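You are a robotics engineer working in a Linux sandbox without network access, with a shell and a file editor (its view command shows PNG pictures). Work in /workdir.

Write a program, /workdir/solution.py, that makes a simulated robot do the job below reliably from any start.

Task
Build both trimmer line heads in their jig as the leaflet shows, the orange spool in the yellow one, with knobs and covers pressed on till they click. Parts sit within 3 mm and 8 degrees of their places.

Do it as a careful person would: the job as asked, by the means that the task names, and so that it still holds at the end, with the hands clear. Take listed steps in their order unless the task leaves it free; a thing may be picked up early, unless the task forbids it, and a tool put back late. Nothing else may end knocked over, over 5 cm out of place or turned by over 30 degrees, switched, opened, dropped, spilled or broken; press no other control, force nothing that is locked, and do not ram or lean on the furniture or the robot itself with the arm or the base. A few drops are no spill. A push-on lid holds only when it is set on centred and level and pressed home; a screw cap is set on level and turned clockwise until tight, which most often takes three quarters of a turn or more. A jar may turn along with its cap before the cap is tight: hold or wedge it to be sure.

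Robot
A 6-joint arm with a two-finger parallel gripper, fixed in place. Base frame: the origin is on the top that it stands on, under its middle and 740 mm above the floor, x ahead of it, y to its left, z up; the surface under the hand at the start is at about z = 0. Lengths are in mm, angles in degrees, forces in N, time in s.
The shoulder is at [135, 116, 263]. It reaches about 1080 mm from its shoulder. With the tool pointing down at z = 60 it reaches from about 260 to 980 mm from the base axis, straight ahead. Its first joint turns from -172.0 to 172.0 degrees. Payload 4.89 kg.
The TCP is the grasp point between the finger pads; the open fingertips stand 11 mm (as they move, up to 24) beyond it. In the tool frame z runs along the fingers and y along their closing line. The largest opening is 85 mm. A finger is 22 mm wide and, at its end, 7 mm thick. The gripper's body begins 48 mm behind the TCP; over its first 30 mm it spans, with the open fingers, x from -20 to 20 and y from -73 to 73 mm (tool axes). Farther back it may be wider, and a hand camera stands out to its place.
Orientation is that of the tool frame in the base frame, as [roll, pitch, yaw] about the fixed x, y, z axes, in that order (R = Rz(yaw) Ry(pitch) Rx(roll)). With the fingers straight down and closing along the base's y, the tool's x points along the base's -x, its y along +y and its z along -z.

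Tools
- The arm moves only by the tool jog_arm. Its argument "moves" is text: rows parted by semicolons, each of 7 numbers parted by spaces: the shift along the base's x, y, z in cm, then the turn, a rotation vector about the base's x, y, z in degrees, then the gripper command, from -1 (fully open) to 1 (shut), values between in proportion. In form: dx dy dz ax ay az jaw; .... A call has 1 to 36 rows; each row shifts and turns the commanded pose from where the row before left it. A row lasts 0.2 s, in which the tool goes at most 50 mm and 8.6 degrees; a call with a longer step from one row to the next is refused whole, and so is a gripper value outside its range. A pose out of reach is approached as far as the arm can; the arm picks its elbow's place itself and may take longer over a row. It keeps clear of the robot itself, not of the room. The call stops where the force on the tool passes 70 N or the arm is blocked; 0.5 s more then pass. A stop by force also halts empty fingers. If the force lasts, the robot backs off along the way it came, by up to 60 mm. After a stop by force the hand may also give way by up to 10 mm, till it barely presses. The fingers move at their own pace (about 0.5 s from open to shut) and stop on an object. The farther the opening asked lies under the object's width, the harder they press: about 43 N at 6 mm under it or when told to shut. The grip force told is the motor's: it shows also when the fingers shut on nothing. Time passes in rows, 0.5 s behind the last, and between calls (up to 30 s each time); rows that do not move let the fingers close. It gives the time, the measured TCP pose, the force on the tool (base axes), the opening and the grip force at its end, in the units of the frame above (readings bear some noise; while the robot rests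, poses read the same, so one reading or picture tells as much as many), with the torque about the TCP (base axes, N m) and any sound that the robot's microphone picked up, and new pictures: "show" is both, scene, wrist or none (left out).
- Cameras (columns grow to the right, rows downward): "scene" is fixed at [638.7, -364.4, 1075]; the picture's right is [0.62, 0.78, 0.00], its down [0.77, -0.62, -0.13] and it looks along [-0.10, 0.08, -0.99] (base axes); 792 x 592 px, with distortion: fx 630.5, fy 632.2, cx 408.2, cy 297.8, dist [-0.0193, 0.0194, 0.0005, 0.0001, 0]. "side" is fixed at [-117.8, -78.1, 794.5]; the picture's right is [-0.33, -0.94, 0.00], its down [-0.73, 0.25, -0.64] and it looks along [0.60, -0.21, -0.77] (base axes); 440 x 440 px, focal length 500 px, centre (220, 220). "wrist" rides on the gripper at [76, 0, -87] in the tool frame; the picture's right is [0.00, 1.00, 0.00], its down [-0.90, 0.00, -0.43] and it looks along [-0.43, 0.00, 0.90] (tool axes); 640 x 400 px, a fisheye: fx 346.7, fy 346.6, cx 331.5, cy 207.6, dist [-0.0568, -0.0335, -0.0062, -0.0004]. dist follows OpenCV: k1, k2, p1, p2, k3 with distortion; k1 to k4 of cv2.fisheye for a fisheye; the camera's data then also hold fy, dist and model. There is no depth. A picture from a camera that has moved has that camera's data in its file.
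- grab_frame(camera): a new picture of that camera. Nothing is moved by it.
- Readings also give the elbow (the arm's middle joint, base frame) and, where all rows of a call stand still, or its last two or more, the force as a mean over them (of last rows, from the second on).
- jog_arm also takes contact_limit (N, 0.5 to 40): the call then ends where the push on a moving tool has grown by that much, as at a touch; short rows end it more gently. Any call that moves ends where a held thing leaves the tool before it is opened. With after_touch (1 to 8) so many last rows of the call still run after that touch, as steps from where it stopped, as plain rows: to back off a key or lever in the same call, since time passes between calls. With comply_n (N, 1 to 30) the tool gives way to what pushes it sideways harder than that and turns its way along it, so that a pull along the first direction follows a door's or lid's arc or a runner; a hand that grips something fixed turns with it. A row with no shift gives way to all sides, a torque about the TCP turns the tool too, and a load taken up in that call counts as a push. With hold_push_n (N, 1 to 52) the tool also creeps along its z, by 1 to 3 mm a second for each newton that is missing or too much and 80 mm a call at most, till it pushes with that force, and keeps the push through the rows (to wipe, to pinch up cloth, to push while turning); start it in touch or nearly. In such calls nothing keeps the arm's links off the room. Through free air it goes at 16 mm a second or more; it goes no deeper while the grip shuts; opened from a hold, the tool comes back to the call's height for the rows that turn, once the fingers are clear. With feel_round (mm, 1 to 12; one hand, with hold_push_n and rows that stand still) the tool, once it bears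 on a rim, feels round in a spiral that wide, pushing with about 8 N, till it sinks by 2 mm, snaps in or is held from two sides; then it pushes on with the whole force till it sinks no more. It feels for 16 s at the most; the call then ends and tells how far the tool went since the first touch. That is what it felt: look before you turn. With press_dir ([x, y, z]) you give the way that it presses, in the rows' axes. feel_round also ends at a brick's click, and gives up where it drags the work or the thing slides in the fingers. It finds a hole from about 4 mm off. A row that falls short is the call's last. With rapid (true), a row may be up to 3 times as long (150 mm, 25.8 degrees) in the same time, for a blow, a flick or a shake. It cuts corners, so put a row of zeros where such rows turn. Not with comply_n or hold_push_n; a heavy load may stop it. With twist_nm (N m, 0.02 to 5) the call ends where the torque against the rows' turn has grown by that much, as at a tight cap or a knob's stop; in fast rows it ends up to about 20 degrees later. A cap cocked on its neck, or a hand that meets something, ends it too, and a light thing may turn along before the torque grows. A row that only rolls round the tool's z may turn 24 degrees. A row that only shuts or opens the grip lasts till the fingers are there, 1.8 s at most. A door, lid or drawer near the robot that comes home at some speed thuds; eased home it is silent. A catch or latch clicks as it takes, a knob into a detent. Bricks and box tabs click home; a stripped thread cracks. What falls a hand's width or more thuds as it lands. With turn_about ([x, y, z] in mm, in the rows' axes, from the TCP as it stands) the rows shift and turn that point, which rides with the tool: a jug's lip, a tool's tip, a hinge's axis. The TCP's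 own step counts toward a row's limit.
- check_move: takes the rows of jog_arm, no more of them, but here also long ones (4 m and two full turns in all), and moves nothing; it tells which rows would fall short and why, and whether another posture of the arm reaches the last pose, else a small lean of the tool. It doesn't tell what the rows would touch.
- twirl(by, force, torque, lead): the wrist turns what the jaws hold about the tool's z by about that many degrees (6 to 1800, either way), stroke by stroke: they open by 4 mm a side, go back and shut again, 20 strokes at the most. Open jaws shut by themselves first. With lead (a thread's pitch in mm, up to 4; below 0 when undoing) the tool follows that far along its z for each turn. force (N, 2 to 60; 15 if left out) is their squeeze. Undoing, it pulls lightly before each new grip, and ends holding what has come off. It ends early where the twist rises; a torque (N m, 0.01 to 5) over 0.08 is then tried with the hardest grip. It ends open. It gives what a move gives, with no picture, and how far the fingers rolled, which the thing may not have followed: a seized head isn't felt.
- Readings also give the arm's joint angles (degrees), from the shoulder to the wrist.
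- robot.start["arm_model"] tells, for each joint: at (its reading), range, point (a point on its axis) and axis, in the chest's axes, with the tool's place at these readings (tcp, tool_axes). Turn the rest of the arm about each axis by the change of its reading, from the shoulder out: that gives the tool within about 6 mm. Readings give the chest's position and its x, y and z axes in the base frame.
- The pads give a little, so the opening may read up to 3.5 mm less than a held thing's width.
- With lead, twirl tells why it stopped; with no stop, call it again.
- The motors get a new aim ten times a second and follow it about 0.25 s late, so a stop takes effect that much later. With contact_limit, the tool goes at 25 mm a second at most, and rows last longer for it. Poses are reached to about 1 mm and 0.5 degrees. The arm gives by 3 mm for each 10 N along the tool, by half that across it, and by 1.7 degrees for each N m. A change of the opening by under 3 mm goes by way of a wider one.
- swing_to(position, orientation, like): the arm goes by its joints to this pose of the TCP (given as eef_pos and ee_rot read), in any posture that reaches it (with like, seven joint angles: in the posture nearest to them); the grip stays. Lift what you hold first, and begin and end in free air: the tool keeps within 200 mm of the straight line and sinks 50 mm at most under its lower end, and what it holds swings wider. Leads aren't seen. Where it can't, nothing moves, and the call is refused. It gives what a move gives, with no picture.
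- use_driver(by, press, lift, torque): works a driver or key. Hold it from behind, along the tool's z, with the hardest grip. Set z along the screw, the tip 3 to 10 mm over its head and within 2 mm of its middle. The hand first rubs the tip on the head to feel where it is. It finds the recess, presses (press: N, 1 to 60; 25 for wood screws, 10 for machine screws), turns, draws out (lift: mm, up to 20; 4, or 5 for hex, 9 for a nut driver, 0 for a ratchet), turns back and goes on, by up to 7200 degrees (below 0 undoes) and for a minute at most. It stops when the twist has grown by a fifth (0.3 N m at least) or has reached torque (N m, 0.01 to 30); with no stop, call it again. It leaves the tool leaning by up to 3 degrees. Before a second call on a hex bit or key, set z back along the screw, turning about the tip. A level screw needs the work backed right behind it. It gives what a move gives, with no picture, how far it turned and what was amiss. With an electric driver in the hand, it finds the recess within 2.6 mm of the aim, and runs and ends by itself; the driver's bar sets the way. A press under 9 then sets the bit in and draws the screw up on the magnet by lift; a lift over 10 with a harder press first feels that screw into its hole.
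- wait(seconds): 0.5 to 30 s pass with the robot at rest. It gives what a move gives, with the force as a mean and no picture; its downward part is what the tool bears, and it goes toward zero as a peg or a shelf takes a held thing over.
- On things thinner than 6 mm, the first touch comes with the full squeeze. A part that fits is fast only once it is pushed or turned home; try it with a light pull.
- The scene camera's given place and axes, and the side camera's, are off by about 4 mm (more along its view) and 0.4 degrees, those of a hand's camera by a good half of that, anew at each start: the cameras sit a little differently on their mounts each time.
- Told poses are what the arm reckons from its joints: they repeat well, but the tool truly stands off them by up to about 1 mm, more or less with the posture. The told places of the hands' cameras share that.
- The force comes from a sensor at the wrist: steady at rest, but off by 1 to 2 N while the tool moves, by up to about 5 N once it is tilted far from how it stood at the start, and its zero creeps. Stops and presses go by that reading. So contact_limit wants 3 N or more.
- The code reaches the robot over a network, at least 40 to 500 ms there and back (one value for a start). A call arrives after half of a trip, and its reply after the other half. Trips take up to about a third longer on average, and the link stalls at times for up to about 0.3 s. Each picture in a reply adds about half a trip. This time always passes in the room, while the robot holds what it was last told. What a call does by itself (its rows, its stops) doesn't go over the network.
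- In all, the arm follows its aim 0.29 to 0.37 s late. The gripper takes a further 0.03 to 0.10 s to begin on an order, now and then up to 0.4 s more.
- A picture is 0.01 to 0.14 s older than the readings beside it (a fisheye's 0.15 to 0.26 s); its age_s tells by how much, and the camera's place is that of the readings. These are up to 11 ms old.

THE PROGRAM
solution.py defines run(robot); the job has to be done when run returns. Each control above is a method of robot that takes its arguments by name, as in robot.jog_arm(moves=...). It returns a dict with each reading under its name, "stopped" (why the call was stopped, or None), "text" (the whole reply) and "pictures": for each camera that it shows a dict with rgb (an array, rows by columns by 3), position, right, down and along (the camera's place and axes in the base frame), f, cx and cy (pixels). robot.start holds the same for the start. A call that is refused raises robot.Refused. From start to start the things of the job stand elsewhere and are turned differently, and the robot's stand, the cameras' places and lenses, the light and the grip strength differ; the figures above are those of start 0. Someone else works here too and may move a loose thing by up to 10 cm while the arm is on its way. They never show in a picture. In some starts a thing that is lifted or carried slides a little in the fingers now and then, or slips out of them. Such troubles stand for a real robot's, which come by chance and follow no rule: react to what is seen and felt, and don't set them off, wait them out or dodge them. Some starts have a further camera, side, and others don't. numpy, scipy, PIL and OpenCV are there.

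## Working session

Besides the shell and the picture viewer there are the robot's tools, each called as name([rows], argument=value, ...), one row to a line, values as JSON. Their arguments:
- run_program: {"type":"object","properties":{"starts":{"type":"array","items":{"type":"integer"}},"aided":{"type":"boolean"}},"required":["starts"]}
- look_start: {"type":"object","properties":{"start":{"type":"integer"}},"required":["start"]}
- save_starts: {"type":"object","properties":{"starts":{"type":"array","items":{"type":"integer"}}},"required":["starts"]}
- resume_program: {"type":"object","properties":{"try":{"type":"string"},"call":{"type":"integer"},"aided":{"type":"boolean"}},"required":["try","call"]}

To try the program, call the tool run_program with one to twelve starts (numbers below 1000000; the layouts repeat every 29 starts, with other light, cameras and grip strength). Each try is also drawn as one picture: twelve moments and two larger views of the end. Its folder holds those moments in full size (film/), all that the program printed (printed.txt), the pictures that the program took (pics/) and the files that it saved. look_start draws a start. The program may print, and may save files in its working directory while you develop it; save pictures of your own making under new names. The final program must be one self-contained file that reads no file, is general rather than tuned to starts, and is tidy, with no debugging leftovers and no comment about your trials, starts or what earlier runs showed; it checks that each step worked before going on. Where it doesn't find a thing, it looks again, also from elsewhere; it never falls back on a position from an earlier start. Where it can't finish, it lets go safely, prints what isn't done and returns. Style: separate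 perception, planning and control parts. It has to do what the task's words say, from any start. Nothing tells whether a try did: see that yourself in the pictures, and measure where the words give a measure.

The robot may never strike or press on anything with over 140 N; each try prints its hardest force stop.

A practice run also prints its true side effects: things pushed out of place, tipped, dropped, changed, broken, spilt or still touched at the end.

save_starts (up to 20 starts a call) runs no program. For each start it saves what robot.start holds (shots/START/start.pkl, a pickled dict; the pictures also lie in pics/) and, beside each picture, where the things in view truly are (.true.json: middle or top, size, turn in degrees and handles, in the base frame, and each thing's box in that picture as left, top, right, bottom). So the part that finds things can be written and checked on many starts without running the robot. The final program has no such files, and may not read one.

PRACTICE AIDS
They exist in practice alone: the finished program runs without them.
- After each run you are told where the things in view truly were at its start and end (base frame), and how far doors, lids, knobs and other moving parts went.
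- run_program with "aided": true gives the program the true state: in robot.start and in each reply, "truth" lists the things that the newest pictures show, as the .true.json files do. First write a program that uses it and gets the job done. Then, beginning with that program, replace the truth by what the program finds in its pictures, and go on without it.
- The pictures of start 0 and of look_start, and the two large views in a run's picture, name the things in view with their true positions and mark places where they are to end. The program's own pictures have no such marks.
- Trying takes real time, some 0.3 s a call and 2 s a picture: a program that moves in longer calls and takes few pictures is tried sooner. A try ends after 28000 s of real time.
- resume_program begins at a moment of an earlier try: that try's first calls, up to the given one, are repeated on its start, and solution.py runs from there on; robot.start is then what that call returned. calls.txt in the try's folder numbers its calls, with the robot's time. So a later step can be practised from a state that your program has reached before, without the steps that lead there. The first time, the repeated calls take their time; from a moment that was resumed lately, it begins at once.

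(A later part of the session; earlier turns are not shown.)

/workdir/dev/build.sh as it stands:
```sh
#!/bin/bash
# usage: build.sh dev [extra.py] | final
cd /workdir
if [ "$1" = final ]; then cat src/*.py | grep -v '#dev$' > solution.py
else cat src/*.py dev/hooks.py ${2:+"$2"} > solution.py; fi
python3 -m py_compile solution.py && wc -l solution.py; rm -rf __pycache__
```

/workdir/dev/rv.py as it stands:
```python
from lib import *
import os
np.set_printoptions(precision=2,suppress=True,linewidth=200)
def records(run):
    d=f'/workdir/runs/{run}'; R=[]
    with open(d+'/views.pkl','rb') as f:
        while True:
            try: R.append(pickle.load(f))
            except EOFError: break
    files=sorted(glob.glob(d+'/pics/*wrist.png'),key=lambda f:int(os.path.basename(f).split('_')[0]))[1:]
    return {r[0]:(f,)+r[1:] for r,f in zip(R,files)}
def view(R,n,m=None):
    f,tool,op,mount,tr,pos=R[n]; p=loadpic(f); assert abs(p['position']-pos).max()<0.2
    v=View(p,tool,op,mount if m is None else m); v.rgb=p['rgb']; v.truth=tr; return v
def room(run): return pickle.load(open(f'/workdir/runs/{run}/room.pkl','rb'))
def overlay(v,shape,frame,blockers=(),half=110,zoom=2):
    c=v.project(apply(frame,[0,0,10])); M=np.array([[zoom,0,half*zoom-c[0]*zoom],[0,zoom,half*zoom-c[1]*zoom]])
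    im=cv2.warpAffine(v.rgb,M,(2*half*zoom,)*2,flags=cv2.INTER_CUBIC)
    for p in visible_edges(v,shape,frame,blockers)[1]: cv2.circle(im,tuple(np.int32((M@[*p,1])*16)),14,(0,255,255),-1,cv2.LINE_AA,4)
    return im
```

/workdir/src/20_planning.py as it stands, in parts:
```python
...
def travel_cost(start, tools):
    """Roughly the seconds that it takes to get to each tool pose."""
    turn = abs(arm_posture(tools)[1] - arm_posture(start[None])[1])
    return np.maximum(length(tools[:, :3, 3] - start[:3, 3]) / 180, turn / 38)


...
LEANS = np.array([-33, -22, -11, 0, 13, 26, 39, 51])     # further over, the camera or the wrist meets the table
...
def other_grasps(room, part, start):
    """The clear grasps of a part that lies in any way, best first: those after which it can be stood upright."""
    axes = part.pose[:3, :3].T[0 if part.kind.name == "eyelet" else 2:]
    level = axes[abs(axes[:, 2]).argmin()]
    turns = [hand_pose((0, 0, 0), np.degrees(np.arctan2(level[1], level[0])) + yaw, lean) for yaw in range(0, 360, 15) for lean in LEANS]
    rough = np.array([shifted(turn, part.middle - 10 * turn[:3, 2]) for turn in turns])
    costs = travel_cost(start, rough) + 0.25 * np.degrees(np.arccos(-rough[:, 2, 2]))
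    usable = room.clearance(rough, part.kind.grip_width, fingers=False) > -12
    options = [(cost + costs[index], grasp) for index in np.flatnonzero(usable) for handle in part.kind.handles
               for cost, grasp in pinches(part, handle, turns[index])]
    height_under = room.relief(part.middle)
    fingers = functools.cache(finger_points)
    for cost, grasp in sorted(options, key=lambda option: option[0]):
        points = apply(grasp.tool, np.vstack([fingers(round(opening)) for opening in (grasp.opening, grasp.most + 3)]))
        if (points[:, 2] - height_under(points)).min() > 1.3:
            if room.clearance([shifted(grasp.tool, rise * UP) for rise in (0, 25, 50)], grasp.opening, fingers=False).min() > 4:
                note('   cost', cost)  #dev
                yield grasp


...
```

```bash
cd /workdir && cat src/35* src/40* dev/hooks.py dev/t15.py dev/drops.py
```

```text
# ======================================================================================
# The job
# ======================================================================================

def lookalikes(kind):
    return [other for other in KINDS.values() if abs(other.radius - kind.radius) < 4]


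class Scout:
    """Takes the hand camera about, and keeps track of where the parts are."""

    def __init__(self, arm):
        self.arm = arm
        self.room = self.find_furniture()
        views = self.get_bearings()
        self.search = Search(self.room)
        self.overlook = None        # a view of the jig as it was before the present step
        self.dropped = set()        # kinds of which a part may lie in any way
        self.hunt = []              # the looks that are still to be taken for a part that got lost
        self.strays = []            # places where something unknown lies
        self.examined = []
        for view in views:
            if view.tool[2, 3] > 100:
                self.take_stock(view)

    def look_from(self, tool, opening=FULL_OPENING):
        self.arm.go(self.room, tool, opening)
        return self.arm.look()

    def look_at(self, point, slant, near=None, opening=FULL_OPENING):
        return self.look_from(plan_view(self.room, point, self.arm.tool if near is None else near, opening, slant), opening)

    def look_at_jig(self):
        self.overlook = self.look_from(plan_overlook(self.room, self.arm.tool))

    def find_furniture(self):
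        """Finds the jig and the leaflet, looking from other places if need be."""
        arm = self.arm
        views = [View(picture, arm.tool if name == "wrist" else None, arm.opening)
                 for name, picture in arm.reading["pictures"].items()]
        for bearing in (-35, 0, -70, 35, None):
            jig = find_jig(views[-3:])
            leaflet = None if jig is None else find_leaflet(views, jig)
            if leaflet is not None:
                return Room(jig, leaflet)
            if bearing is not None:
                arm.rise(max(1.0, 420 - arm.tool[2, 3]))
                arm.travel(traverse(arm.tool, hand_pose(SHOULDER + 430 * heading(bearing) + 160 * UP, bearing + 180), 1))
                views += [arm.look(), arm.overview()]
        raise Impasse("the jig and its leaflet were not found")

    def get_bearings(self):
        """Measures the jig, the leaflet and the hand camera's mount from views all round the jig, and returns these."""
        arm, room = self.arm, self.room
        tools = [hand_pose(apply(room.jig, (0, 0, 170) - 30 * heading(yaw)), yaw_of(room.jig) + yaw) for yaw in range(0, 360, 45)]
        tools = np.array(tools)[room.clearance(tools, FULL_OPENING) > CLEARANCE]
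        for tool in tools[np.argsort(travel_cost(arm.tool, tools))]:
            views = [self.look_from(tool)]
            jig = find_jig(views)
            if jig is not None:
                break
        else:
            raise Impasse("the hand camera did not find the jig")
        room.jig = jig
        tools = sorted((tool for tool in calibration_poses(jig) if room.clearance([tool], FULL_OPENING)[0] > CLEARANCE), key=unwrapped_yaw)
        if unwrapped_yaw(arm.tool) > np.mean([unwrapped_yaw(tool) for tool in tools]):
            tools.reverse()
        views += [self.look_from(tool) for tool in tools]
        room.jig, arm.mount = calibrate(views, jig, arm.mount)
        room.leaflet = find_leaflet(views, room.jig, room.leaflet)
        note('jig', room.jig[:3, 3], yaw_of(room.jig), 'mount', arm.mount[:3, 3], 'leaflet', (inverse(room.jig) @ room.leaflet)[:3, 3], yaw_of(room.leaflet))  #dev
        _pickle.dump((room.jig, room.leaflet, arm.mount), open('room.pkl', 'wb'))  #dev
        return views

    # ---- Parts that stand on the table

    def take_stock(self, view):
        """Lists the standing parts that the view shows, unless they were seen better before."""
        room = self.room
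        for part in find_parts(view, room.jig, room.leaflet, view.eye, 1.2 * view.eye[2]):
            if part.kind not in self.dropped and all(part.grain < 1.2 * old.grain for old in self.rivals(part)):
                self.enter(part)
        self.search.note(view)

    def rivals(self, part):
        return [old for old in self.room.loose if length((old.middle - part.middle)[:2]) < 0.8 * max(old.radius, part.radius) + 4]

    def enter(self, part):
        """Lists a loose part in the stead of those that were seen at its place."""
        rivals = self.rivals(part)
        part.setbacks = max([0] + [old.setbacks for old in rivals])
        self.room.loose = [old for old in self.room.loose if old not in rivals] + [part]
        note('  stock', part, part.middle, part.astray, part.score, part.grain, truth_near(self.arm, part.pose))  #dev

    def forget(self, part, view):
        """The part is not where it was thought to be."""
        self.room.loose.remove(part)
        self.search.suspect(part.middle)
        self.examined.clear()
        self.take_stock(view)

    def confirm(self, part, grasp):
        """Looks at a standing part from above, or aslant if it glares. Returns the part as seen, and the view."""
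        for slant in (0.0, 0.42):
            view = self.look_at(part.pose[:3, 3], slant * heading(yaw_of(grasp.tool) + 90), grasp.tool, grasp.opening)
            found = identify(view, lookalikes(part.kind), part.middle, 12)
            note('above', found, found and (found.pose[:3, 3], yaw_of(found.pose), found.score), truth_near(self.arm, part.pose))  #dev
            if found and (found.kind, found.colour) == (part.kind, part.colour):
                self.take_stock(view)
                self.enter(found)
                return found, view
            if table_test(view)(part.pose[None, :3, 3], part.kind.radius)[0]:
                break
        self.forget(part, view)
        raise Trouble(f"the {part} is not where it was seen")

    # ---- Parts that are unknown or lost

    def miss(self, kind, *places):
        """A part of this kind has fallen or toppled near these places."""
        self.dropped.update(lookalikes(kind))
        for place in places:
            self.search.suspect(place)
        self.hunt, self.strays, self.examined = ["jig"] + 8 * ["table"], [], []

    def note_strays(self, view, kind, before=None):
        """Lists the unknown things in view that have about the size of this kind."""
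        room = self.room
        for place, radius in find_strays(view, room.jig, room.leaflet, room.loose + room.placed, before):
            on_jig = (abs(apply(inverse(room.jig), place)[:2]) < PLATE_HALF + 15).all()
            place = place + (view.eye - place) * (kind.height / 2 + (12 + 0.25 * kind.radius if on_jig else 3)) / view.eye[2]
            known = any(length((part.middle - place)[:2]) < 0.6 * part.radius for part in room.loose)
            tired = sum(length(old - place) < 15 for old in self.examined) > 1
            note('  stray', place, radius, known, tired)  #dev
            if 0.4 * kind.radius < radius < 1.6 * kind.radius + 12 and room.fixed_distance(place) > 0 and not known and not tired:
                self.strays.append(place)

    def examine(self, place, kind, colour):
        """Looks at a place from three sides, and lists what is there: the wanted part, or any that stands."""
        yaw = yaw_of(self.arm.tool)
        views = [self.look_at(place, 0.42 * heading(yaw + side)) for side in (90, 0, -90)]
        self.examined.append(place)
        blockers = self.room.solids(place)
        keep('examine', views, place, kind.name, self.room)  #dev
        lying = find_lying(views, kind, place, blockers)
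        standing = [identify(view, KINDS.values(), view.eye + (place - view.eye) * (view.eye[2] - 12) / (view.eye - place)[2], 14) for view in views]
        standing = max(filter(None, standing), key=lambda part: merit(views, part, blockers), default=None)
        note('standing', standing, standing and merit(views, standing, blockers) / kind.radius)  #dev
        if standing and lying and merit(views, lying, blockers) > merit(views, standing, blockers):
            if standing.kind is not kind or lying.tilt > 5 or abs(lying.middle[2] - standing.middle[2]) > 3:
                standing = None
        if lying:
            lying.colour = colour
        part = standing or lying
        note('FOUND', part, part and (part.astray, part.middle.round(1), round(part.tilt)), truth_near(self.arm, pose(place), 30))  #dev
        if part:
            self.enter(part)
            if (part.kind, part.colour) == (kind, colour):
                self.hunt, self.strays = [], []

    def locate(self, kind, colour, goal):
        """A loose part of that kind and colour; the jig and the table are searched until one is known."""
        room = self.room
        for _ in range(45):
            parts = [part for part in room.loose if (part.kind, part.colour) == (kind, colour) and part.setbacks < 4]
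            if parts and not self.hunt:
                return min(parts, key=lambda part: apart(part.pose, goal) - 600 * part.score + 500 * part.setbacks - 2000 * part.astray)
            if self.strays:
                self.examine(self.strays.pop(0), kind, colour)
            elif self.hunt and self.hunt.pop(0) == "jig":
                self.note_strays(self.look_from(self.overlook.tool), kind, self.overlook)
            else:
                view = self.look_from(self.search.next_viewpoint(self.arm.tool))
                self.take_stock(view)
                self.note_strays(view, kind)
        raise Impasse(f"the {kind.name} was not found")


@dataclass(eq=False)
class Step:
    """One part of the leaflet's sequence, and where it goes in its housing's frame."""
    kind: Kind
    colour: str
    head: str           # the colour of the head that it belongs to
    x: float
    seat: float         # height of its foot when home
    mouth: float        # height at which its foot first can meet something
    play: float         # how closely it has to be centred
    clicks: bool = False

    def __str__(self):
        return f"{self.colour} {self.kind.name}".strip() + f" of the {self.head} head"


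def leaflet_steps():
    heads, spools = ("yellow", "red"), ("orange", "green")
    return ([Step(KINDS["housing"], head, head, 0, 0.0, RING_TOP - PLATE_TOP, 0.25) for head in heads]
            + [Step(KINDS["eyelet"], "", head, x, SILL, RIM, 0.3) for head in heads for x in (SLOT_X, -SLOT_X)]
            + [Step(KINDS["spring"], "", head, 0, CUP_FLOOR, POST, 0.45) for head in heads]
            + [Step(KINDS["spool"], colour, head, 0, 7.7, POST, 0.4) for head, colour in zip(heads, spools)]
            + [Step(KINDS["knob"], "", head, 0, 33.4, 47.7, 0.35, clicks=True) for head in heads]
            + [Step(KINDS["cover"], head, head, 0, 29.5, 57.7, 0.4, clicks=True) for head in heads])


class Builder:
    """Carries out the steps, checking each by sight and touch."""

    def __init__(self, arm):
        self.arm = arm
        self.scout = Scout(arm)
        self.room = self.scout.room
        self.heads = {colour: self.room.jig @ upright(x, 0, PLATE_TOP) for colour, x in (("yellow", RING_X), ("red", -RING_X))}
        self.grasp = None           # how the held part was taken
        self.first_sight = None     # its pose in the hand, as the camera saw it then
        self.failed = []            # the tool poses of grasps that did not work

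    # ---- Taking a part

    def choose_grasp(self, part):
        arm = self.arm
        fresh = (grasp for grasp in plan_grasps(self.room, part, arm.tool) if not any(grasp.is_like(tool) for tool in self.failed))
        unreachable = []
        for grasp in fresh:
            if not any(grasp.is_like(tool) for tool in unreachable):
                if arm.can_go(self.room, grasp.hover(part), grasp.opening, grasp.tool):
                    note('grasp', part, 'direct' if grasp.direct else (grasp.tool[:3, 3], round(yaw_of(grasp.tool)), round(np.degrees(np.arcsin(grasp.tool[2, 0]))), grasp.release_lean, grasp.rights_it, round(grasp.opening, 1), round(grasp.most - 3, 1)))  #dev
                    return grasp
                unreachable.append(grasp.tool)
        part.setbacks += 1
        self.failed.clear()
        raise Trouble(f"the {part} is out of the hand's reach")

    def approach(self, part):
        """Brings the fingers over the part; one that stands is measured on the way. Returns it and its grasp."""
        grasp = self.choose_grasp(part)
        if part.astray:
            self.arm.go(self.room, grasp.hover(part), grasp.opening)
            return part, grasp
        part, above = self.scout.confirm(part, grasp)
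        grasp = self.choose_grasp(part)
        near = self.scout.look_from(grasp.hover(part), grasp.opening)
        note('near', scan(near, part.kind.shape, [part.pose], 2.0)[1], truth_near(self.arm, part.pose))  #dev
        if scan(near, part.kind.shape, [part.pose], 2.0)[1] < 0.4:
            self.scout.forget(part, near)
            raise Trouble(f"the {part} has moved")
        measured = fit([above, near], part.kind.shape, part.pose, ON_TABLE_TWO_VIEWS, widths=(4, 3, 2, 1.5, 1.5))
        grasp.tool, part.pose = measured @ inverse(part.pose) @ grasp.tool, measured
        note('two', part.pose[:3, 3], yaw_of(part.pose))  #dev
        return part, grasp

    def take(self, part):
        """Grips the part and lifts it."""
        arm = self.arm
        part, grasp = self.approach(part)
        arm.settle(grasp.hover(part), 0.6)
        blocked = arm.sink(arm.tool[2, 3] - grasp.tool[2, 3], 5)
        if not blocked:
            arm.set_opening(0)
        self.room.loose.remove(part)
        if blocked or not grasp.least < arm.opening < grasp.most:
            arm.set_opening(grasp.opening)
            arm.rise(40)
            self.failed.append(grasp.tool)
            self.scout.miss(part.kind, part.middle)
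            raise Trouble(f"the fingers did not get hold of the {part}")
        self.grasp, arm.load_width = grasp, arm.opening
        arm.load = Part(part.kind, part.colour, inverse(arm.tool) @ part.pose)
        if grasp.direct:
            self.measure_load()
        arm.rise(12)

    def measure_load(self):
        """Finds how a part that was taken from straight above sits between the fingers."""
        load = self.arm.load
        load.pose[1, 3] = 0.0
        view = self.arm.look()
        self.first_sight, _ = held_pose(view, load)
        note('held', load.pose[:3, 3], '->', self.first_sight[:3, 3], yaw_of(self.first_sight))  #dev
        if load.kind.name in ("eyelet", "spring"):      # little of them shows between the fingers
            load.pose[0, 3] += np.clip(self.first_sight[0, 3] - load.pose[0, 3], -0.6, 0.6) / 2
        else:
            load.pose = self.first_sight
        if load.kind.name == "eyelet":                  # the pads square it up
            load.pose = load.pose @ pose(turn=(0, 0, wrap(yaw_of(load.pose), 90)))
        self.report_load(view)  #dev

    def report_load(self, view):  #dev
        load = self.arm.load; frame = view.tool @ load.pose  #dev
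        note('load', load, yaw_of(load.pose), 'expected at', apply(frame, (0, 0, load.kind.height / 2)), truth_near(self.arm, frame, 8, load.kind.name))  #dev
  #dev
    def has_slid(self, view):
        """Whether the held part no longer sits in the hand as it did when it was gripped."""
        self.report_load(view)  #dev
        found, score = held_pose(view, self.arm.load)
        slide, turn = length(found[:3, 3] - self.first_sight[:3, 3]), length(turn_between(self.first_sight, found))
        note('flat', found[:3, 3] - self.first_sight[:3, 3], turn, score)  #dev
        return slide > 1.0 or turn > 1.0 or score < 0.3

    def set_down(self):
        """Puts the held part on a free place of the table, upright if the grasp allows it."""
        arm, room, load = self.arm, self.room, self.arm.load
        tools = plan_set_down(room, load, self.grasp.release_lean, arm.tool, arm.opening, table_test(arm.overview()))
        tool = next((tool for tool in tools if arm.can_go(room, shifted(tool, 15 * UP), arm.opening, tool)), None)
        if tool is None:
            raise Trouble(f"there is no free place for the {load}")
        arm.go(room, shifted(tool, 15 * UP))
        arm.sink(min(27, lowest_point(arm.tool, arm.opening) - 1.2), 4)
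        place, yaw = apply(arm.tool, load.middle), yaw_of(arm.tool @ load.pose)
        arm.let_go()
        arm.rise(load.kind.height)
        note('SETDOWN', place, truth_near(arm, pose(place), 40, load.kind.name))  #dev
        if self.grasp.rights_it:
            room.loose.append(Part(load.kind, load.colour, upright(*place[:2], yaw=yaw), 1.0, 0.5))
        else:
            self.scout.miss(load.kind, place)

    # ---- Putting a part in

    def seat_pose(self, step):
        return self.heads[step.head] @ upright(step.x, 0, step.seat)

    def tool_over(self, step, height, near):
        """The tool pose, turned about like near, that holds the part upright over its seat at that height."""
        seat, load = shifted(self.seat_pose(step), (height - step.seat) * UP), self.arm.load
        turn = yaw_of(near @ load.pose) - yaw_of(seat)
        turn -= wrap(turn, 180) if step.kind.keyed else 0
        return seat @ pose(turn=(0, 0, turn)) @ inverse(load.pose)

    def check_seat(self, step, view):
        """Measures where the ring or the housing is that the held part goes into."""
        blockers = [(step.kind.shape, view.tool @ self.arm.load.pose)]
        blockers += [(part.kind.shape, part.pose) for part in self.room.placed if part.kind.name != "housing"]
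        head = self.heads[step.head]
        shape, frame = (RING, shifted(head, -PLATE_TOP * UP)) if step.kind.name == "housing" else (HOUSING, head)
        found = fit([view], shape, frame, (0.4, 0.4, 0.01, 0.01, 0.01, 0.5), blockers=blockers)
        note('target', found[:3, 3] - frame[:3, 3], yaw_of(inverse(frame) @ found), likeness(view, shape, found, blockers=blockers, tinted=False)[0])  #dev
        self.heads[step.head] = found @ inverse(frame) @ head

    def is_home(self, step, pushed):
        """Whether the held part has got home: by the click, by the depth, and by sight where that may deceive."""
        arm, seat, shape = self.arm, self.seat_pose(step), step.kind.shape
        frame = arm.tool @ arm.load.pose
        note('INSERT', step, 'short', frame[2, 3] - seat[2, 3], 'off', frame[:2, 3] - seat[:2, 3], arm.sounds, truth_near(arm, seat, 8, step.kind.name))  #dev
        if step.clicks:
            return "snap" in arm.sounds
        if step.kind.name == "housing":             # it may wedge askew
            frame = fit([arm.look()], shape, frame, ANY_WAY, widths=(6, 4, 3, 2, 1.5, 1.5))
            note('   seen', frame[2, 3] - seat[2, 3], tilt_of(frame))  #dev
            return frame[2, 3] - seat[2, 3] < 0.6 and tilt_of(frame) < 1.0
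        if pushed:                                  # it may have slid up in the fingers
            frame = fit([arm.look()], shape, frame, (0.03, 0.03, 4, 0.01, 0.01, 0.01), widths=(6, 4, 3, 2, 1.5))
            note('   seen', frame[2, 3] - seat[2, 3])  #dev
        return frame[2, 3] - seat[2, 3] < 1.2

    def lower(self, step, feel):
        """Lowers the held part into its seat, by feel if need be. Returns whether it got home."""
        def height():
            return (arm.tool @ arm.load.pose)[2, 3] - self.heads[step.head][2, 3]

        arm = self.arm
        arm.sounds.clear()
        arm.sink(height() - step.seat + 2, 7)
        for pushes in range(3):
            if self.is_home(step, pushes > 0):
                return True
            if step.clicks and pushes != 1:
                arm.push(11)
            elif feel and pushes == 0 and height() > step.mouth - 2.5:
                arm.push(9, feel_round=2.5)
            else:
                arm.jiggle(7)
        return self.is_home(step, True)

    def put_in(self, step, wary):
        """Carries the held part to its seat, lets go of it there and returns its pose.

        If wary, a part that has slid in the fingers is not put in.
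        """
        arm, room, kind = self.arm, self.room, step.kind
        seat = self.seat_pose(step)
        yaws = np.array([0, 180]) + (yaw_of(arm.tool) - yaw_of(arm.tool @ arm.load.pose)) * kind.keyed
        tools = np.array([self.tool_over(step, step.mouth + 10, hand_pose(seat[:3, 3], yaw_of(seat) + yaw)) for yaw in yaws])
        arm.go(room, tools[np.argmin(travel_cost(arm.tool, tools) + 100 * ~arm_posture(tools)[0])])
        for attempt in range(3):
            view = arm.look()
            if self.has_slid(view) and wary:
                raise Trouble(f"the {arm.load} does not sit in the fingers as it did")
            self.check_seat(step, view)
            arm.settle(self.tool_over(step, step.mouth + 3, arm.tool), step.play, arm.load.pose[:3, 3])
            if self.lower(step, feel=attempt > 0):
                break
            arm.travel(straight(arm.tool, self.tool_over(step, step.mouth + 8, arm.tool), 8))
        else:
            raise Trouble("it does not go into its seat")
        seat = self.seat_pose(step)
        turn = wrap(yaw_of(arm.tool @ arm.load.pose) - yaw_of(seat), 180) * kind.keyed
        arm.let_go()
        arm.rise(kind.height - kind.grip_height + 6)
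        view, blockers = arm.look(), [(other.kind.shape, other.pose) for other in room.placed]
        found = fit([view], kind.shape, seat @ pose(turn=(0, 0, turn)), blockers=blockers)
        note('PLACED', step, (inverse(seat) @ found)[:3, 3], yaw_of(inverse(seat) @ found), likeness(view, kind.shape, found, blockers=blockers, tinted=False), arm.sounds, truth_near(arm, seat, 8, kind.name))  #dev
        if not step.clicks and (apart(found, seat) > 2.5 or likeness(view, kind.shape, found, blockers=blockers, tinted=False)[0] < 0.33):
            self.scout.miss(kind, seat[:3, 3])
            raise Trouble("it is not to be seen in its seat")
        return found

    def has_fallen_home(self, step, part):
        """Whether a part that was lost lies in its seat just as if it had been put there."""
        miss = part.middle - apply(self.seat_pose(step), step.kind.height / 2 * UP)
        height, tilt = (0.8, 1.2) if step.kind.name == "housing" else (2.0, 6.0)
        return not step.clicks and length(miss[:2]) < 2.0 and miss[2] < height and part.tilt < tilt

    # ---- A whole step

    def try_step(self, step, wary):
        """One try at getting a part into its seat. Returns its pose there, or None if it first has to be set down."""
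        if self.arm.load:
            self.set_down()
        if self.scout.overlook is None:
            self.scout.look_at_jig()
            note('overlook', [round(likeness(self.scout.overlook, p.kind.shape, p.pose, blockers=[(o.kind.shape, o.pose) for o in self.room.placed if o is not p], tinted=False)[0].item(), 2) for p in self.room.placed])  #dev
        part = self.scout.locate(step.kind, step.colour, self.seat_pose(step))
        if self.has_fallen_home(step, part):
            note('HOME already')  #dev
            self.room.loose.remove(part)
            return self.seat_pose(step)
        self.take(part)
        return self.put_in(step, wary) if self.grasp.direct else None

    def carry_out(self, step):
        arm = self.arm
        for attempt in range(16):
            note('=====', step)  #dev
            try:
                frame = self.try_step(step, wary=attempt % 3 != 2)
            except Trouble as trouble:
                note('TROUBLE', trouble)  #dev
                if arm.has_lost_load:
                    self.scout.miss(step.kind, *np.linspace(self.grasp.tool[:3, 3], arm.tool[:3, 3], 4))
                    arm.let_go()
                continue
            if frame is not None:
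                self.room.placed.append(Part(step.kind, step.colour, frame))
                self.heads[step.head] = frame if step.kind.name == "housing" else self.heads[step.head]
                self.scout.overlook, self.scout.strays = None, []
                return
        raise Impasse("too many tries")


def run(robot):
    arm, steps = Arm(robot), leaflet_steps()
    try:
        builder = Builder(arm)
        while steps:
            builder.carry_out(steps[0])
            steps.pop(0)
        builder.scout.look_at_jig()
    except (Trouble, Impasse) as trouble:
        print(f"Stopped: {trouble}. Not done: {steps[0]}.")
import time as _time, pickle as _pickle
_F = open('log.txt', 'w')
np.set_printoptions(precision=2, suppress=True, linewidth=200)
_N = [0, 0]
def note(*a): print(*[('%.2f' % x if isinstance(x, float) else x) for x in a], file=_F, flush=True)
_SKIP = ('text','pictures','truth','clock','eef_pos','ee_rot','force','mean force','ft_torque','opening','grasp_force','joint angles','elbow','chest position','chest axes','stopped')
def trace(arm, goal, options):
    r = arm.reading; _N[0] += 1
    extra = {k: str(v)[:150] for k, v in r.items() if k not in _SKIP and v is not None and 'joints allow' not in k and 'stopped in' not in k}
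    if r.get('pictures'):
        _N[1] += 1; extra['pic'] = _N[1]
        with open('views.pkl', 'ab') as f: _pickle.dump((_N[1], arm.tool, arm.opening, arm.mount, r.get('truth'), r['pictures']['wrist']['position']), f)
    note('   >', r['clock'], r['eef_pos'], r['ee_rot'], 'F', r.get('mean force', r['force']), 'o', r['opening'], r['grasp_force'],
         {k: v for k, v in options.items() if k != 'show'} or '', (r['stopped'] or '')[:110], extra or '')
def truth_near(arm, frame, within=30, name=''):
    return [(t['name'], t['centre'], t['yaw'], t['tilt'], t['foot_top_z']) for t in arm.reading.get('truth') or []
            if np.hypot(*(np.array(t['centre'][:2]) - frame[:2, 3])) < within and name in t['name']]
def keep(tag, views, *rest):
    with open('kept.pkl', 'ab') as f: _pickle.dump((tag, _N[1], len(views), [(r.jig, r.leaflet, [[(p.kind.name, p.colour, p.pose, p.astray) for p in ps] for ps in (r.loose, r.placed)]) if isinstance(r, Room) else r for r in rest]), f)
# general grasp planner on the drop data
from drops import *
import time, multiprocessing as mp, sol
sol.note=lambda *a: None
cv2.setNumThreads(1)
def one(d):
    V=views_of(d); jig,leaf,_=room(d['run']); t=d['t']; c=np.array(t['centre'],float)
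    V=[v for v in V if v.shows(c[None]+[[0,0,0],[15,15,0],[-15,-15,0]]).all()][-3:]
    kind=KINDS[d['name'].split()[-1]]
    R=Room(jig,leaf); R.placed=[Part(KINDS['housing'],'',jig@upright(x,0,PLATE_TOP)) for x in (RING_X,-RING_X)]
    fn='/tmp/ly_%s_%d.pkl'%(d['run'],d['pics'][0])
    if os.path.exists(fn): f=pickle.load(open(fn,'rb'))
    else:
        p=find_lying(V,kind,c+[3,-3,5],R.solids(c)); f=p and p.pose; pickle.dump(f,open(fn,'wb'))
    if f is None: return '%s:%d %s NOT FOUND'%(d['run'][9:],d['pics'][0],d['name'])
    p=Part(kind,'',f,astray=True); R.loose=[p]
    t0=time.time(); g=next(plan_grasps(R,p,V[-1].tool),None); dt=time.time()-t0
    line='%s:%d %-13s tilt %3.0f/%3d err %.1f '%(d['run'][9:],d['pics'][0],d['name'],p.tilt,t['tilt'],length(p.middle-c))
    if g is None: return line+'NO GRASP %.0fs'%dt
    load=Part(kind,'',inverse(g.tool)@f)
    sd=next(plan_set_down(R,load,g.release_lean,g.tool,g.most-3,lambda pl,r:np.ones(len(pl),bool)),None)
    fin=sd is not None and Part(kind,'',sd@load.pose)
    return line+'lean %3.0f->%3.0f rights %d w %.1f open %.1f mid %s | %s %.0fs'%(np.degrees(np.arcsin(g.tool[2,0])),g.release_lean,g.rights_it,g.most-3,g.opening,(load.middle-[0,0,fingertip(g.most-3)]).round(1),fin and 'end tilt %.0f fall %.1f'%(fin.tilt,fin.hull[:,2].min()),dt)
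if __name__=='__main__':
    D=[d for d in drops() if (d['t']['tilt']>1 or d['t']['foot_top_z'][0]>2)]
    with mp.Pool(2) as P: print('\n'.join(P.map(one,D,1)))
from rv import *
import re
def drops(prefix='015'):
    out=[]
    for f in sorted(glob.glob(f'/workdir/runs/{prefix}*/log.txt')):
        run=f.split('/')[-2]; L=open(f).read().split('\n'); cur=None
        for l in L:
            m=re.match(r"DROP (.*?) of the .* pic (\d+) (\{.*\}) jig",l)
            if m: cur=dict(run=run,name=m.group(1),pics=[int(m.group(2))],t=eval(m.group(3))); out.append(cur)
            elif l.startswith('====='): cur=None
            elif cur and "'pic'" in l: cur['pics'].append(int(re.search(r"'pic': (\d+)",l).group(1)))
    return out
_R={}
def views_of(d):
    if d['run'] not in _R: _R[d['run']]=records(d['run'])
    return [view(_R[d['run']],n) for n in d['pics']]
def crop(v,c,half_mm,size=200):
    p=v.project(np.array(c,float)); z=size/2/(half_mm/v.pixel_size(np.array(c,float)))
    M=np.array([[z,0,size/2-p[0]*z],[0,z,size/2-p[1]*z]])
    return cv2.warpAffine(v.rgb,M,(size,size),flags=cv2.INTER_CUBIC),M
if __name__=='__main__':
    D=[d for d in drops() if any(k in d['name'] for k in sys.argv[1].split(',')) and (d['t']['tilt']>1 or d['t']['foot_top_z'][0]>2)]
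    rows=[]
    for d in D:
        ims=[crop(v,d['t']['centre'],float(sys.argv[2]),170)[0] for v in views_of(d)]
        ims+=[ims[0]*0]*(4-len(ims)); cv2.putText(ims[0],'%s:%d t%d'%(d['run'][9:],d['pics'][0],d['t']['tilt']),(2,14),0,0.5,(255,255,255),1); rows.append(np.hstack(ims))
    if len(rows)%2: rows.append(rows[0]*0)
    save('a.png',np.vstack([np.hstack(rows[i:i+2]) for i in range(0,len(rows),2)]))
```

```bash
cd /workdir && python3 - <<'E'
p='src/20_planning.py'; s=open(p).read()
s=s.replace("""    costs = travel_cost(start, rough) + 0.25 * np.degrees(np.arccos(-rough[:, 2, 2]))
""","""    costs = travel_cost(start, rough) + 0.25 * abs(np.resize(LEANS, len(turns)))
""")
open(p,'w').write(s)
E
cat dev/lib.py dev/rv.py dev/summ.py dev/exp5.py; cd dev && time python3 t15.py
```

```text
import glob,sys,types
def load():
    src=''.join(open(f).read() for f in sorted(glob.glob('/workdir/src/*.py')))
    import os; t='/workdir/dev/sol.%d'%os.getpid(); open(t,'w').write(src); os.replace(t,'/workdir/dev/sol.py')
load()
from sol import *
from common import truth,start,loadpic,json,pickle,glob
def tool_of(r):
    T=pose(r['eef_pos']); T[:3,:3]=Rotation.from_euler('xyz',r['ee_rot'],degrees=True).as_matrix(); return T
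def start_views(S): return [View(p,tool_of(S),S['opening']) if n=='wrist' else View(p) for n,p in S['pictures'].items()]
def save(name,im): cv2.imwrite('/workdir/v/'+name,np.uint8(np.clip(im,0,255))[:,:,::-1])
from lib import *
import os
np.set_printoptions(precision=2,suppress=True,linewidth=200)
def records(run):
    d=f'/workdir/runs/{run}'; R=[]
    with open(d+'/views.pkl','rb') as f:
        while True:
            try: R.append(pickle.load(f))
            except EOFError: break
    files=sorted(glob.glob(d+'/pics/*wrist.png'),key=lambda f:int(os.path.basename(f).split('_')[0]))[1:]
    return {r[0]:(f,)+r[1:] for r,f in zip(R,files)}
def view(R,n,m=None):
    f,tool,op,mount,tr,pos=R[n]; p=loadpic(f); assert abs(p['position']-pos).max()<0.2
    v=View(p,tool,op,mount if m is None else m); v.rgb=p['rgb']; v.truth=tr; return v
def room(run): return pickle.load(open(f'/workdir/runs/{run}/room.pkl','rb'))
def overlay(v,shape,frame,blockers=(),half=110,zoom=2):
    c=v.project(apply(frame,[0,0,10])); M=np.array([[zoom,0,half*zoom-c[0]*zoom],[0,zoom,half*zoom-c[1]*zoom]])
    im=cv2.warpAffine(v.rgb,M,(2*half*zoom,)*2,flags=cv2.INTER_CUBIC)
    for p in visible_edges(v,shape,frame,blockers)[1]: cv2.circle(im,tuple(np.int32((M@[*p,1])*16)),14,(0,255,255),-1,cv2.LINE_AA,4)
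    return im
import re,sys,glob,numpy as np
# one short report per run: troubles, repeated insertions, odd placings
for f in sorted(sum([glob.glob(f'/workdir/runs/{a}*/log.txt') for a in sys.argv[1:]],[])):
    L=open(f).read().split('\n'); step=''; n=0; out=[]; clock=0; pic=0; placed=0
    for l in L:
        if l.startswith('   >'):
            clock=l.split()[1]; m=re.search(r"'pic': (\d+)",l); pic=m.group(1) if m else pic
            m=re.search(r"'heard': '(.*?)'",l)
            if m and m.group(1)!='snap': out.append(f'  {clock} heard {m.group(1)}')
        if l.startswith('====='): step=l[6:].replace(' of the','').replace(' head',''); n=0
        if l.startswith('INSERT'): n+=1
        if l.startswith(('TROUBLE','TRUTH','FOUND')): out.append(f'  {clock} p{pic} {step}: {l[:230]}')
        if l.startswith('PLACED'):
            placed+=1; m=re.match(r'PLACED .*? \[(.*?)\] (\S+) \[(.*?)\] (\[.*?\]) (.*)',l); off=np.array(m.group(1).split(),float); sc=float(m.group(3)); T=eval(m.group(5))
            if n>1 or np.hypot(*off[:2])>1.2 or sc<0.35 or any(2<t[3]<178 for t in T): out.append(f'  {clock} p{pic} {step}: {n} checks, off {off[:2]} score {sc} {[t[1:4] for t in T]}')
    print(f.split('/')[-2],'placed',placed,'t',clock); 
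    if out: print('\n'.join(out[:16]))

def run(robot):
    b = Builder(robot); arm = b.arm
    b.get_bearings()
    steps = leaflet_steps()
    rng = np.random.default_rng(int(abs(robot.start['eef_pos'][0]) * 10))
    for s in steps[:2]: b.carry_out(s)
    for step in [steps[i] for i in (2, 4, 6, 3, 7, 5, 10, 11, 8, 9, 12, 13)]:
        try:
            note('=====', step)
            b.take(b.locate(step))
            seat = b.seat_pose(step)
            route = plan_route(b.room, arm.tool, b.tool_over(step, step.mouth + 10, arm.tool), arm.opening, b.load)
            if len(route) > 34: route = route[:34]
            k = int(rng.integers(1, len(route) + 1))
            route = route + [route[-1]] * 2
            rows = arm._rows(arm.tool, route).split('; ')
            jaw = 1 - 2 * (arm.opening + 7) / 85
            rows = [r if i < k - 1 else ' '.join(r.split()[:6] + ['%.3f' % jaw]) for i, r in enumerate(rows)]
            arm.reading = robot.jog_arm(moves='; '.join(rows)); arm.jaw = jaw
            kind = b.load.kind; b.load = None
            arm.rise(25)
            at = route[k - 1][:3, 3] * [1, 1, 0]
            b.go(plan_view(b.room, at, arm.tool, 60), 60)
            v = arm.look()
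            ts = [t for t in arm.reading['truth'] if kind.name in t['name'] and step.colour in t['name']]
            if not ts: note('DROP', step, 'unseen', at); continue
            t = min(ts, key=lambda t: np.hypot(*(np.array(t['centre'][:2]) - at[:2])))
            c = np.array(t['centre'], float)
            note('DROP', step, 'row', k, 'of', len(route) - 2, 'at', at[:2], 'pic', _N[1], t, 'jig', apply(inverse(b.room.jig), c))
            y0 = yaw_of(arm.tool)
            for dy, lean, dist in ((0, 12, 175), (70, 0, 185), (-70, 0, 185)):
                tool = hand_pose((0, 0, 0), y0 + dy, lean)
                ray = apply(tool @ pose(turn=(0, -18, 0)), dist * UP)
                tool = shifted(tool, c - ray - apply(tool, CAMERA_SEAT))
                tool = shifted(tool, max(0, 95 - tool[2, 3]) * UP)
                if b.room.clearance([tool], 60)[0] > 7:
                    b.go(tool, 60); arm.look()
        except (Trouble, Impasse) as e:
            note('TROUBLE', e)
            if b.load: b.let_go()
0:45 spring        tilt  82/ 90 err 0.5 lean -22-> 51 rights 1 w 18.6 open 31.6 mid [-0.  0. -3.] | end tilt 9 fall 1.6 1s
0:59 spring        tilt   3/180 err 1.2 lean   0->  0 rights 1 w 18.6 open 31.6 mid [ 0. -0. -6.] | end tilt 3 fall 0.0 1s
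0:80 knob          tilt 102/103 err 1.8 lean -33-> 51 rights 1 w 33.0 open 46.0 mid [ 7.3 -0.  -2.8] | end tilt 18 fall 0.0 1s
0:86 orange spool  tilt 179/180 err 1.2 lean -33-> 51 rights 0 w 59.3 open 72.3 mid [5.2 0.1 1.9] | end tilt 96 fall 0.0 2s
0:93 green spool   tilt  20/ 21 err 1.2 lean   0->-22 rights 1 w 20.0 open 33.0 mid [ 6.2 -0.   5.2] | end tilt 2 fall -0.0 2s
0:99 yellow cover  tilt  37/ 37 err 0.6 lean   0->-33 rights 1 w 47.4 open 60.4 mid [8.3 0.  0.1] | end tilt 4 fall -0.0 1s
1:39 spring        tilt  82/ 90 err 1.6 lean -22-> 51 rights 1 w 18.5 open 31.5 mid [-4. -0. -3.] | end tilt 9 fall -0.0 1s
1:67 knob          tilt 104/104 err 1.2 lean -33-> 51 rights 0 w 33.0 open 46.0 mid [ 7.3  0.  -4.1] | end tilt 20 fall 0.0 1s
1:74 knob          tilt 105/104 err 1.1 lean -33-> 51 rights 0 w 33.0 open 46.0 mid [ 7.3  0.  -4.1] | end tilt 21 fall 0.0 1s
1:81 orange spool  tilt 140/139 err 1.7 lean -33-> 51 rights 0 w 59.0 open 72.0 mid [11.1 -0.  -0.2] | end tilt 56 fall 0.0 2s
1:90 red cover     tilt  33/ 33 err 0.3 lean   0->-33 rights 1 w 47.4 open 60.4 mid [ 8.1 -0.   0.2] | end tilt 0 fall 0.0 1s
2:73 knob          tilt  30/ 29 err 1.4 lean  26->  0 rights 1 w 33.0 open 46.0 mid [-0.2 -0.  -9.5] | end tilt 4 fall 0.0 1s
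2:80 orange spool  tilt 141/139 err 2.1 lean -33-> 51 rights 0 w 59.0 open 72.0 mid [11.   0.  -0.1] | end tilt 57 fall 0.0 2s
4:34 eyelet        tilt   2/  0 err 0.8 lean   0->  0 rights 1 w 11.5 open 24.5 mid [ 6.  0. -6.] | end tilt 2 fall 0.0 1s
4:41 spring        tilt  88/ 90 err 0.8 NO GRASP 3s
4:48 eyelet        tilt  89/ 90 err 0.7 lean   0-> 51 rights 0 w 19.5 open 32.5 mid [-0. -0.  2.] | end tilt 38 fall 0.0 1s
4:55 spring        tilt   0/  0 err 4.0 lean -22->-22 rights 1 w 18.6 open 26.6 mid [-6. -0.  0.] | end tilt 0 fall -0.0 2s
4:62 eyelet        tilt   1/180 err 0.2 lean   0->  0 rights 1 w 11.2 open 24.2 mid [-0.  0. -6.] | end tilt 1 fall -0.0 1s
4:69 knob          tilt 175/180 err 3.3 lean -33-> 51 rights 0 w 33.8 open 46.8 mid [ 2.1  0.2 -3.2] | end tilt 91 fall -0.0 1s
4:87 yellow cover  tilt  32/ 32 err 1.1 lean -33->  0 rights 1 w 47.4 open 60.4 mid [ 0.1  0.  -0.7] | end tilt 1 fall 0.0 1s
6:27 eyelet        tilt   2/  0 err 0.8 lean   0->  0 rights 1 w 19.8 open 32.8 mid [ 0. -0. -6.] | end tilt 2 fall -0.0 1s
6:34 eyelet        tilt   2/  0 err 0.9 lean   0->  0 rights 1 w 11.1 open 19.1 mid [-6.  0. -0.] | end tilt 2 fall 0.0 1s
6:47 eyelet        tilt   2/  0 err 0.7 lean   0->  0 rights 1 w 19.7 open 32.7 mid [ 0. -0. -6.] | end tilt 2 fall -0.0 1s
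6:62 eyelet        tilt  89/ 90 err 0.5 lean -33-> 51 rights 1 w 19.5 open 32.5 mid [2. 0. 0.] | end tilt 5 fall 2.1 1s
6:75 knob          tilt 175/180 err 2.1 lean -33-> 51 rights 0 w 33.7 open 46.7 mid [ 2.1  0.2 -3.2] | end tilt 92 fall 0.0 1s
6:82 orange spool  tilt   0/  0 err 1.2 lean   0->  0 rights 1 w 20.0 open 33.0 mid [-0.  0.  6.] | end tilt 0 fall -0.0 2s
7:47 spring        tilt  89/ 90 err 0.6 NO GRASP 3s
7:54 eyelet        tilt  89/ 90 err 0.9 NO GRASP 3s
7:89 orange spool  tilt 140/139 err 1.7 lean -33-> 51 rights 0 w 59.0 open 72.0 mid [11.1  0.  -0.1] | end tilt 56 fall -0.0 2s
7:97 yellow cover  tilt  34/ 33 err 0.8 lean -33->  0 rights 1 w 47.4 open 60.4 mid [-0.   0.  -0.7] | end tilt 1 fall 0.0 1s
7:103 red cover     tilt  32/ 32 err 1.0 lean -33->  0 rights 1 w 47.4 open 60.4 mid [ 0.1  0.  -0.7] | end tilt 1 fall -0.0 1s
real	0m26.083s
user	0m48.661s
sys	0m1.862s
```

```bash
cd /workdir && dev/build.sh dev
```

```text
1831 solution.py
```

run_program(starts=[0,20,21], aided=true)

```text
start 0: the program ran to its end; ended at 615 s after 372 calls; force stops 0; side effects: none; picture: runs/016_start0/film.png
truly, at the start (base frame, mm): line eyelet middle [576.0, -120.0, 8.0], turned 86.0 degrees; line eyelet middle [725.0, -218.0, 8.0], turned -117.0 degrees; yellow housing middle [875.0, -312.0, 17.0], turned -168.0 degrees; coil spring middle [699.0, -268.0, 8.0], turned 117.0 degrees; orange line spool middle [474.0, -86.0, 20.0], turned -105.0 degrees; line eyelet middle [383.0, -90.0, 8.0], turned 94.0 degrees; line eyelet middle [291.0, -318.0, 8.0], turned 54.0 degrees; red housing middle [351.0, -4.0, 17.0], turned -67.0 degrees; coil spring middle [203.0, -310.0, 8.0], turned -123.0 degrees; green line spool middle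 [289.0, -228.0, 20.0], turned 178.0 degrees; bump knob middle [650.0, -61.0, 12.0], turned -64.0 degrees; yellow cover middle [675.0, -398.0, 10.0], turned -80.0 degrees; bump knob middle [252.0, -363.0, 12.0], turned -90.0 degrees; red cover middle [532.0, -375.0, 10.0], turned -50.0 degrees
truly, at the end (base frame, mm): line eyelet middle [530.0, -250.0, 31.0], turned 0.0 degrees; line eyelet middle [608.0, -250.0, 31.0], turned -180.0 degrees; yellow housing middle [569.0, -250.0, 27.0], turned 180.0 degrees; coil spring middle [569.0, -249.0, 22.0], turned 72.0 degrees; orange line spool middle [569.0, -250.0, 38.0], turned -149.0 degrees; line eyelet middle [471.0, -250.0, 31.0], turned 179.0 degrees; line eyelet middle [393.0, -249.0, 31.0], turned 0.0 degrees; red housing middle [432.0, -249.0, 27.0], turned -1.0 degrees; coil spring middle [432.0, -250.0, 22.0], turned -33.0 degrees; green line spool middle [433.0, -250.0, 38.0], turned -138.0 degrees; bump knob middle [569.0, -250.0, 56.0], turned -110.0 degrees; yellow cover middle [569.0, -250.0, 49.0], turned -129.0 degrees; bump knob middle [433.0, -250.0, 56.0], turned -138.0 degrees; red cover middle [432.0, -249.0, 49.0], turned 40.0 degrees; line head leaflet middle [383.0, -565.0, 133.0], turned -177.0 degrees

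start 20: the program ran to its end; ended at 608 s after 393 calls; force stops 0; side effects: none; picture: runs/016_start20/film.png
truly, at the start (base frame, mm): line eyelet middle [620.0, -129.0, 8.0], turned -33.0 degrees; line eyelet middle [758.0, -328.0, 8.0], turned -133.0 degrees; yellow housing middle [839.0, -189.0, 17.0], turned -67.0 degrees; coil spring middle [807.0, -310.0, 8.0], turned -13.0 degrees; orange line spool middle [509.0, -148.0, 20.0], turned -176.0 degrees; line eyelet middle [289.0, -196.0, 8.0], turned 58.0 degrees; line eyelet middle [373.0, -332.0, 8.0], turned 66.0 degrees; red housing middle [297.0, -328.0, 17.0], turned 177.0 degrees; coil spring middle [253.0, -121.0, 8.0], turned 145.0 degrees; green line spool middle [359.0, -203.0, 20.0], turned -135.0 degrees; bump knob middle [824.0, -545.0, 12.0], turned -166.0 degrees; yellow cover middle [645.0, -436.0, 10.0], turned -15.0 degrees; bump knob middle [298.0, -446.0, 12.0], turned 110.0 degrees; red cover middle [466.0, -435.0, 10.0], turned 178.0 degrees
truly, at the end (base frame, mm): line eyelet middle [522.0, -300.0, 31.0], turned 0.0 degrees; line eyelet middle [657.0, -300.0, 31.0], turned -180.0 degrees; yellow housing middle [618.0, -300.0, 27.0], turned 0.0 degrees; coil spring middle [618.0, -300.0, 22.0], turned -58.0 degrees; orange line spool middle [618.0, -300.0, 38.0], turned -102.0 degrees; line eyelet middle [443.0, -300.0, 31.0], turned 0.0 degrees; line eyelet middle [579.0, -300.0, 31.0], turned 0.0 degrees; red housing middle [483.0, -300.0, 27.0], turned 180.0 degrees; coil spring middle [483.0, -300.0, 22.0], turned 114.0 degrees; green line spool middle [482.0, -300.0, 38.0], turned 178.0 degrees; bump knob middle [482.0, -300.0, 56.0],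 turned 120.0 degrees; yellow cover middle [618.0, -300.0, 49.0], turned -66.0 degrees; bump knob middle [618.0, -300.0, 56.0], turned 65.0 degrees; red cover middle [483.0, -300.0, 49.0], turned 133.0 degrees; line head leaflet middle [549.0, -612.0, 133.0], turned 178.0 degrees

start 21: the program ran to its end; ended at 637 s after 403 calls; force stops 0; side effects: none; picture: runs/016_start21/film.png
truly, at the start (base frame, mm): line eyelet middle [624.0, -166.0, 8.0], turned 21.0 degrees; line eyelet middle [687.0, -176.0, 8.0], turned 83.0 degrees; yellow housing middle [787.0, -193.0, 17.0], turned 85.0 degrees; coil spring middle [937.0, -282.0, 8.0], turned -61.0 degrees; orange line spool middle [836.0, -367.0, 20.0], turned 172.0 degrees; line eyelet middle [400.0, -465.0, 8.0], turned -108.0 degrees; line eyelet middle [256.0, -401.0, 8.0], turned -94.0 degrees; red housing middle [509.0, -121.0, 17.0], turned -93.0 degrees; coil spring middle [323.0, -310.0, 8.0], turned -15.0 degrees; green line spool middle [220.0, -260.0, 20.0], turned -90.0 degrees; bump knob middle [906.0, -113.0, 12.0], turned 97.0 degrees; yellow cover middle [648.0, -434.0, 10.0], turned -176.0 degrees; bump knob middle [382.0, -208.0, 12.0], turned -135.0 degrees; red cover middle [511.0, -424.0, 10.0], turned -132.0 degrees; line head leaflet middle [518.0, -616.0, 133.0], turned -177.0 degrees
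truly, at the end (base frame, mm): line eyelet middle [579.0, -300.0, 31.0], turned -1.0 degrees; line eyelet middle [658.0, -300.0, 31.0], turned -1.0 degrees; yellow housing middle [618.0, -300.0, 27.0], turned -1.0 degrees; coil spring middle [483.0, -300.0, 22.0], turned 34.0 degrees; orange line spool middle [619.0, -300.0, 38.0], turned 128.0 degrees; line eyelet middle [521.0, -300.0, 31.0], turned 179.0 degrees; line eyelet middle [443.0, -299.0, 31.0], turned 0.0 degrees; red housing middle [482.0, -300.0, 27.0], turned 179.0 degrees; coil spring middle [618.0, -301.0, 22.0], turned -61.0 degrees; green line spool middle [483.0, -300.0, 38.0], turned -167.0 degrees; bump knob middle [483.0, -300.0, 56.0], turned 97.0 degrees; yellow cover middle [618.0, -300.0, 49.0], turned 136.0 degrees; bump knob middle [619.0, -300.0, 56.0], turned -102.0 degrees; red cover middle [482.0, -300.0, 49.0], turned -45.0 degrees; line head leaflet middle [518.0, -616.0, 133.0], turned -177.0 degrees
```

```bash
cd /workdir && python3 dev/summ.py 016; grep -h "^overlook\|^target" runs/016_start0/log.txt | head -40; ls runs/016_start0
```

```text
016_start0 placed 14 t 614.70
  158.30 p28 red housing red: 2 checks, off [ 0.85 -0.06] score 0.63 [([433.0, -250.0, 27.0], 0.0, 0)]
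  537.00 p88 knob red: 2 checks, off [ 0.42 -0.23] score 0.64 [([433.0, -250.0, 56.0], -138.0, 0)]
016_start20 placed 14 t 607.80
  124.40 p25 red housing red: 2 checks, off [ 0.58 -0.48] score 0.59 [([483.0, -300.0, 27.0], 180.0, 0)]
  146.20 p30 eyelet yellow: TROUBLE the eyelet does not sit in the fingers as it did
016_start21 placed 14 t 636.40
  90.50 p18 yellow housing yellow: 2 checks, off [ 0.4  -0.21] score 0.6 [([618.0, -300.0, 27.0], -1.0, 0)]
  130.70 p26 red housing red: 2 checks, off [ 0.55 -0.23] score 0.6 [([483.0, -300.0, 27.0], 180.0, 0)]
  222.70 p43 eyelet red: TROUBLE the eyelet does not sit in the fingers as it did
overlook []
target [ 0.27 -0.15  0.  ] -0.14 0.75
overlook [0.66]
target [-0.17 -0.03 -0.  ] -0.10 0.68
overlook [0.65, 0.62]
target [ 0.32  0.07 -0.  ] -0.03 0.60
overlook [0.66, 0.62, 0.68]
target [-0.15  0.1  -0.  ] 0.01 0.67
overlook [0.67, 0.62, 0.7, 0.72]
target [-0.01  0.05 -0.  ] 0.08 0.57
overlook [0.66, 0.64, 0.69, 0.7, 0.78]
target [-0.11 -0.04 -0.  ] 0.01 0.66
overlook [0.66, 0.64, 0.72, 0.69, 0.75, 0.75]
target [-0.12  0.02 -0.  ] 0.03 0.64
overlook [0.68, 0.63, 0.73, 0.75, 0.75, 0.78, 0.55]
target [-0.12  0.11 -0.  ] -0.36 0.60
overlook [0.68, 0.71, 0.75, 0.71, 0.83, 0.76, 0.66, 0.61]
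target [-0.05 -0.44 -0.  ] -0.02 0.68
overlook [0.72, 0.64, 0.73, 0.77, 0.77, 0.79, 0.0, 0.54, 0.75]
target [-0.23  0.04 -0.  ] 0.03 0.65
overlook [0.73, 0.65, 0.72, 0.69, 0.7, 0.74, 0.0, 0.0, 0.75, 0.75]
target [ 0.25  0.48 -0.  ] -0.01 0.65
overlook [0.71, 0.65, 0.72, 0.77, 0.77, 0.79, 0.0, 0.0, 0.74, 0.75, 0.69]
target [ 0.34  0.25 -0.  ] 0.15 0.65
overlook [0.72, 0.65, 0.73, 0.7, 0.75, 0.78, 0.0, 0.0, 0.74, 0.77, 0.71, 0.69]
target [ 0.07 -0.23 -0.  ] -0.11 0.45
overlook [0.0, 0.64, 0.0, 0.28, 0.74, 0.75, 0.0, 0.0, 0.0, 0.79, 0.69, 0.7, 0.65]
target [-0.35 -0.16 -0.  ] -0.22 0.52
calls.txt
film
film.png
log.txt
pics
printed.txt
room.pkl
solution.py
views.pkl
```

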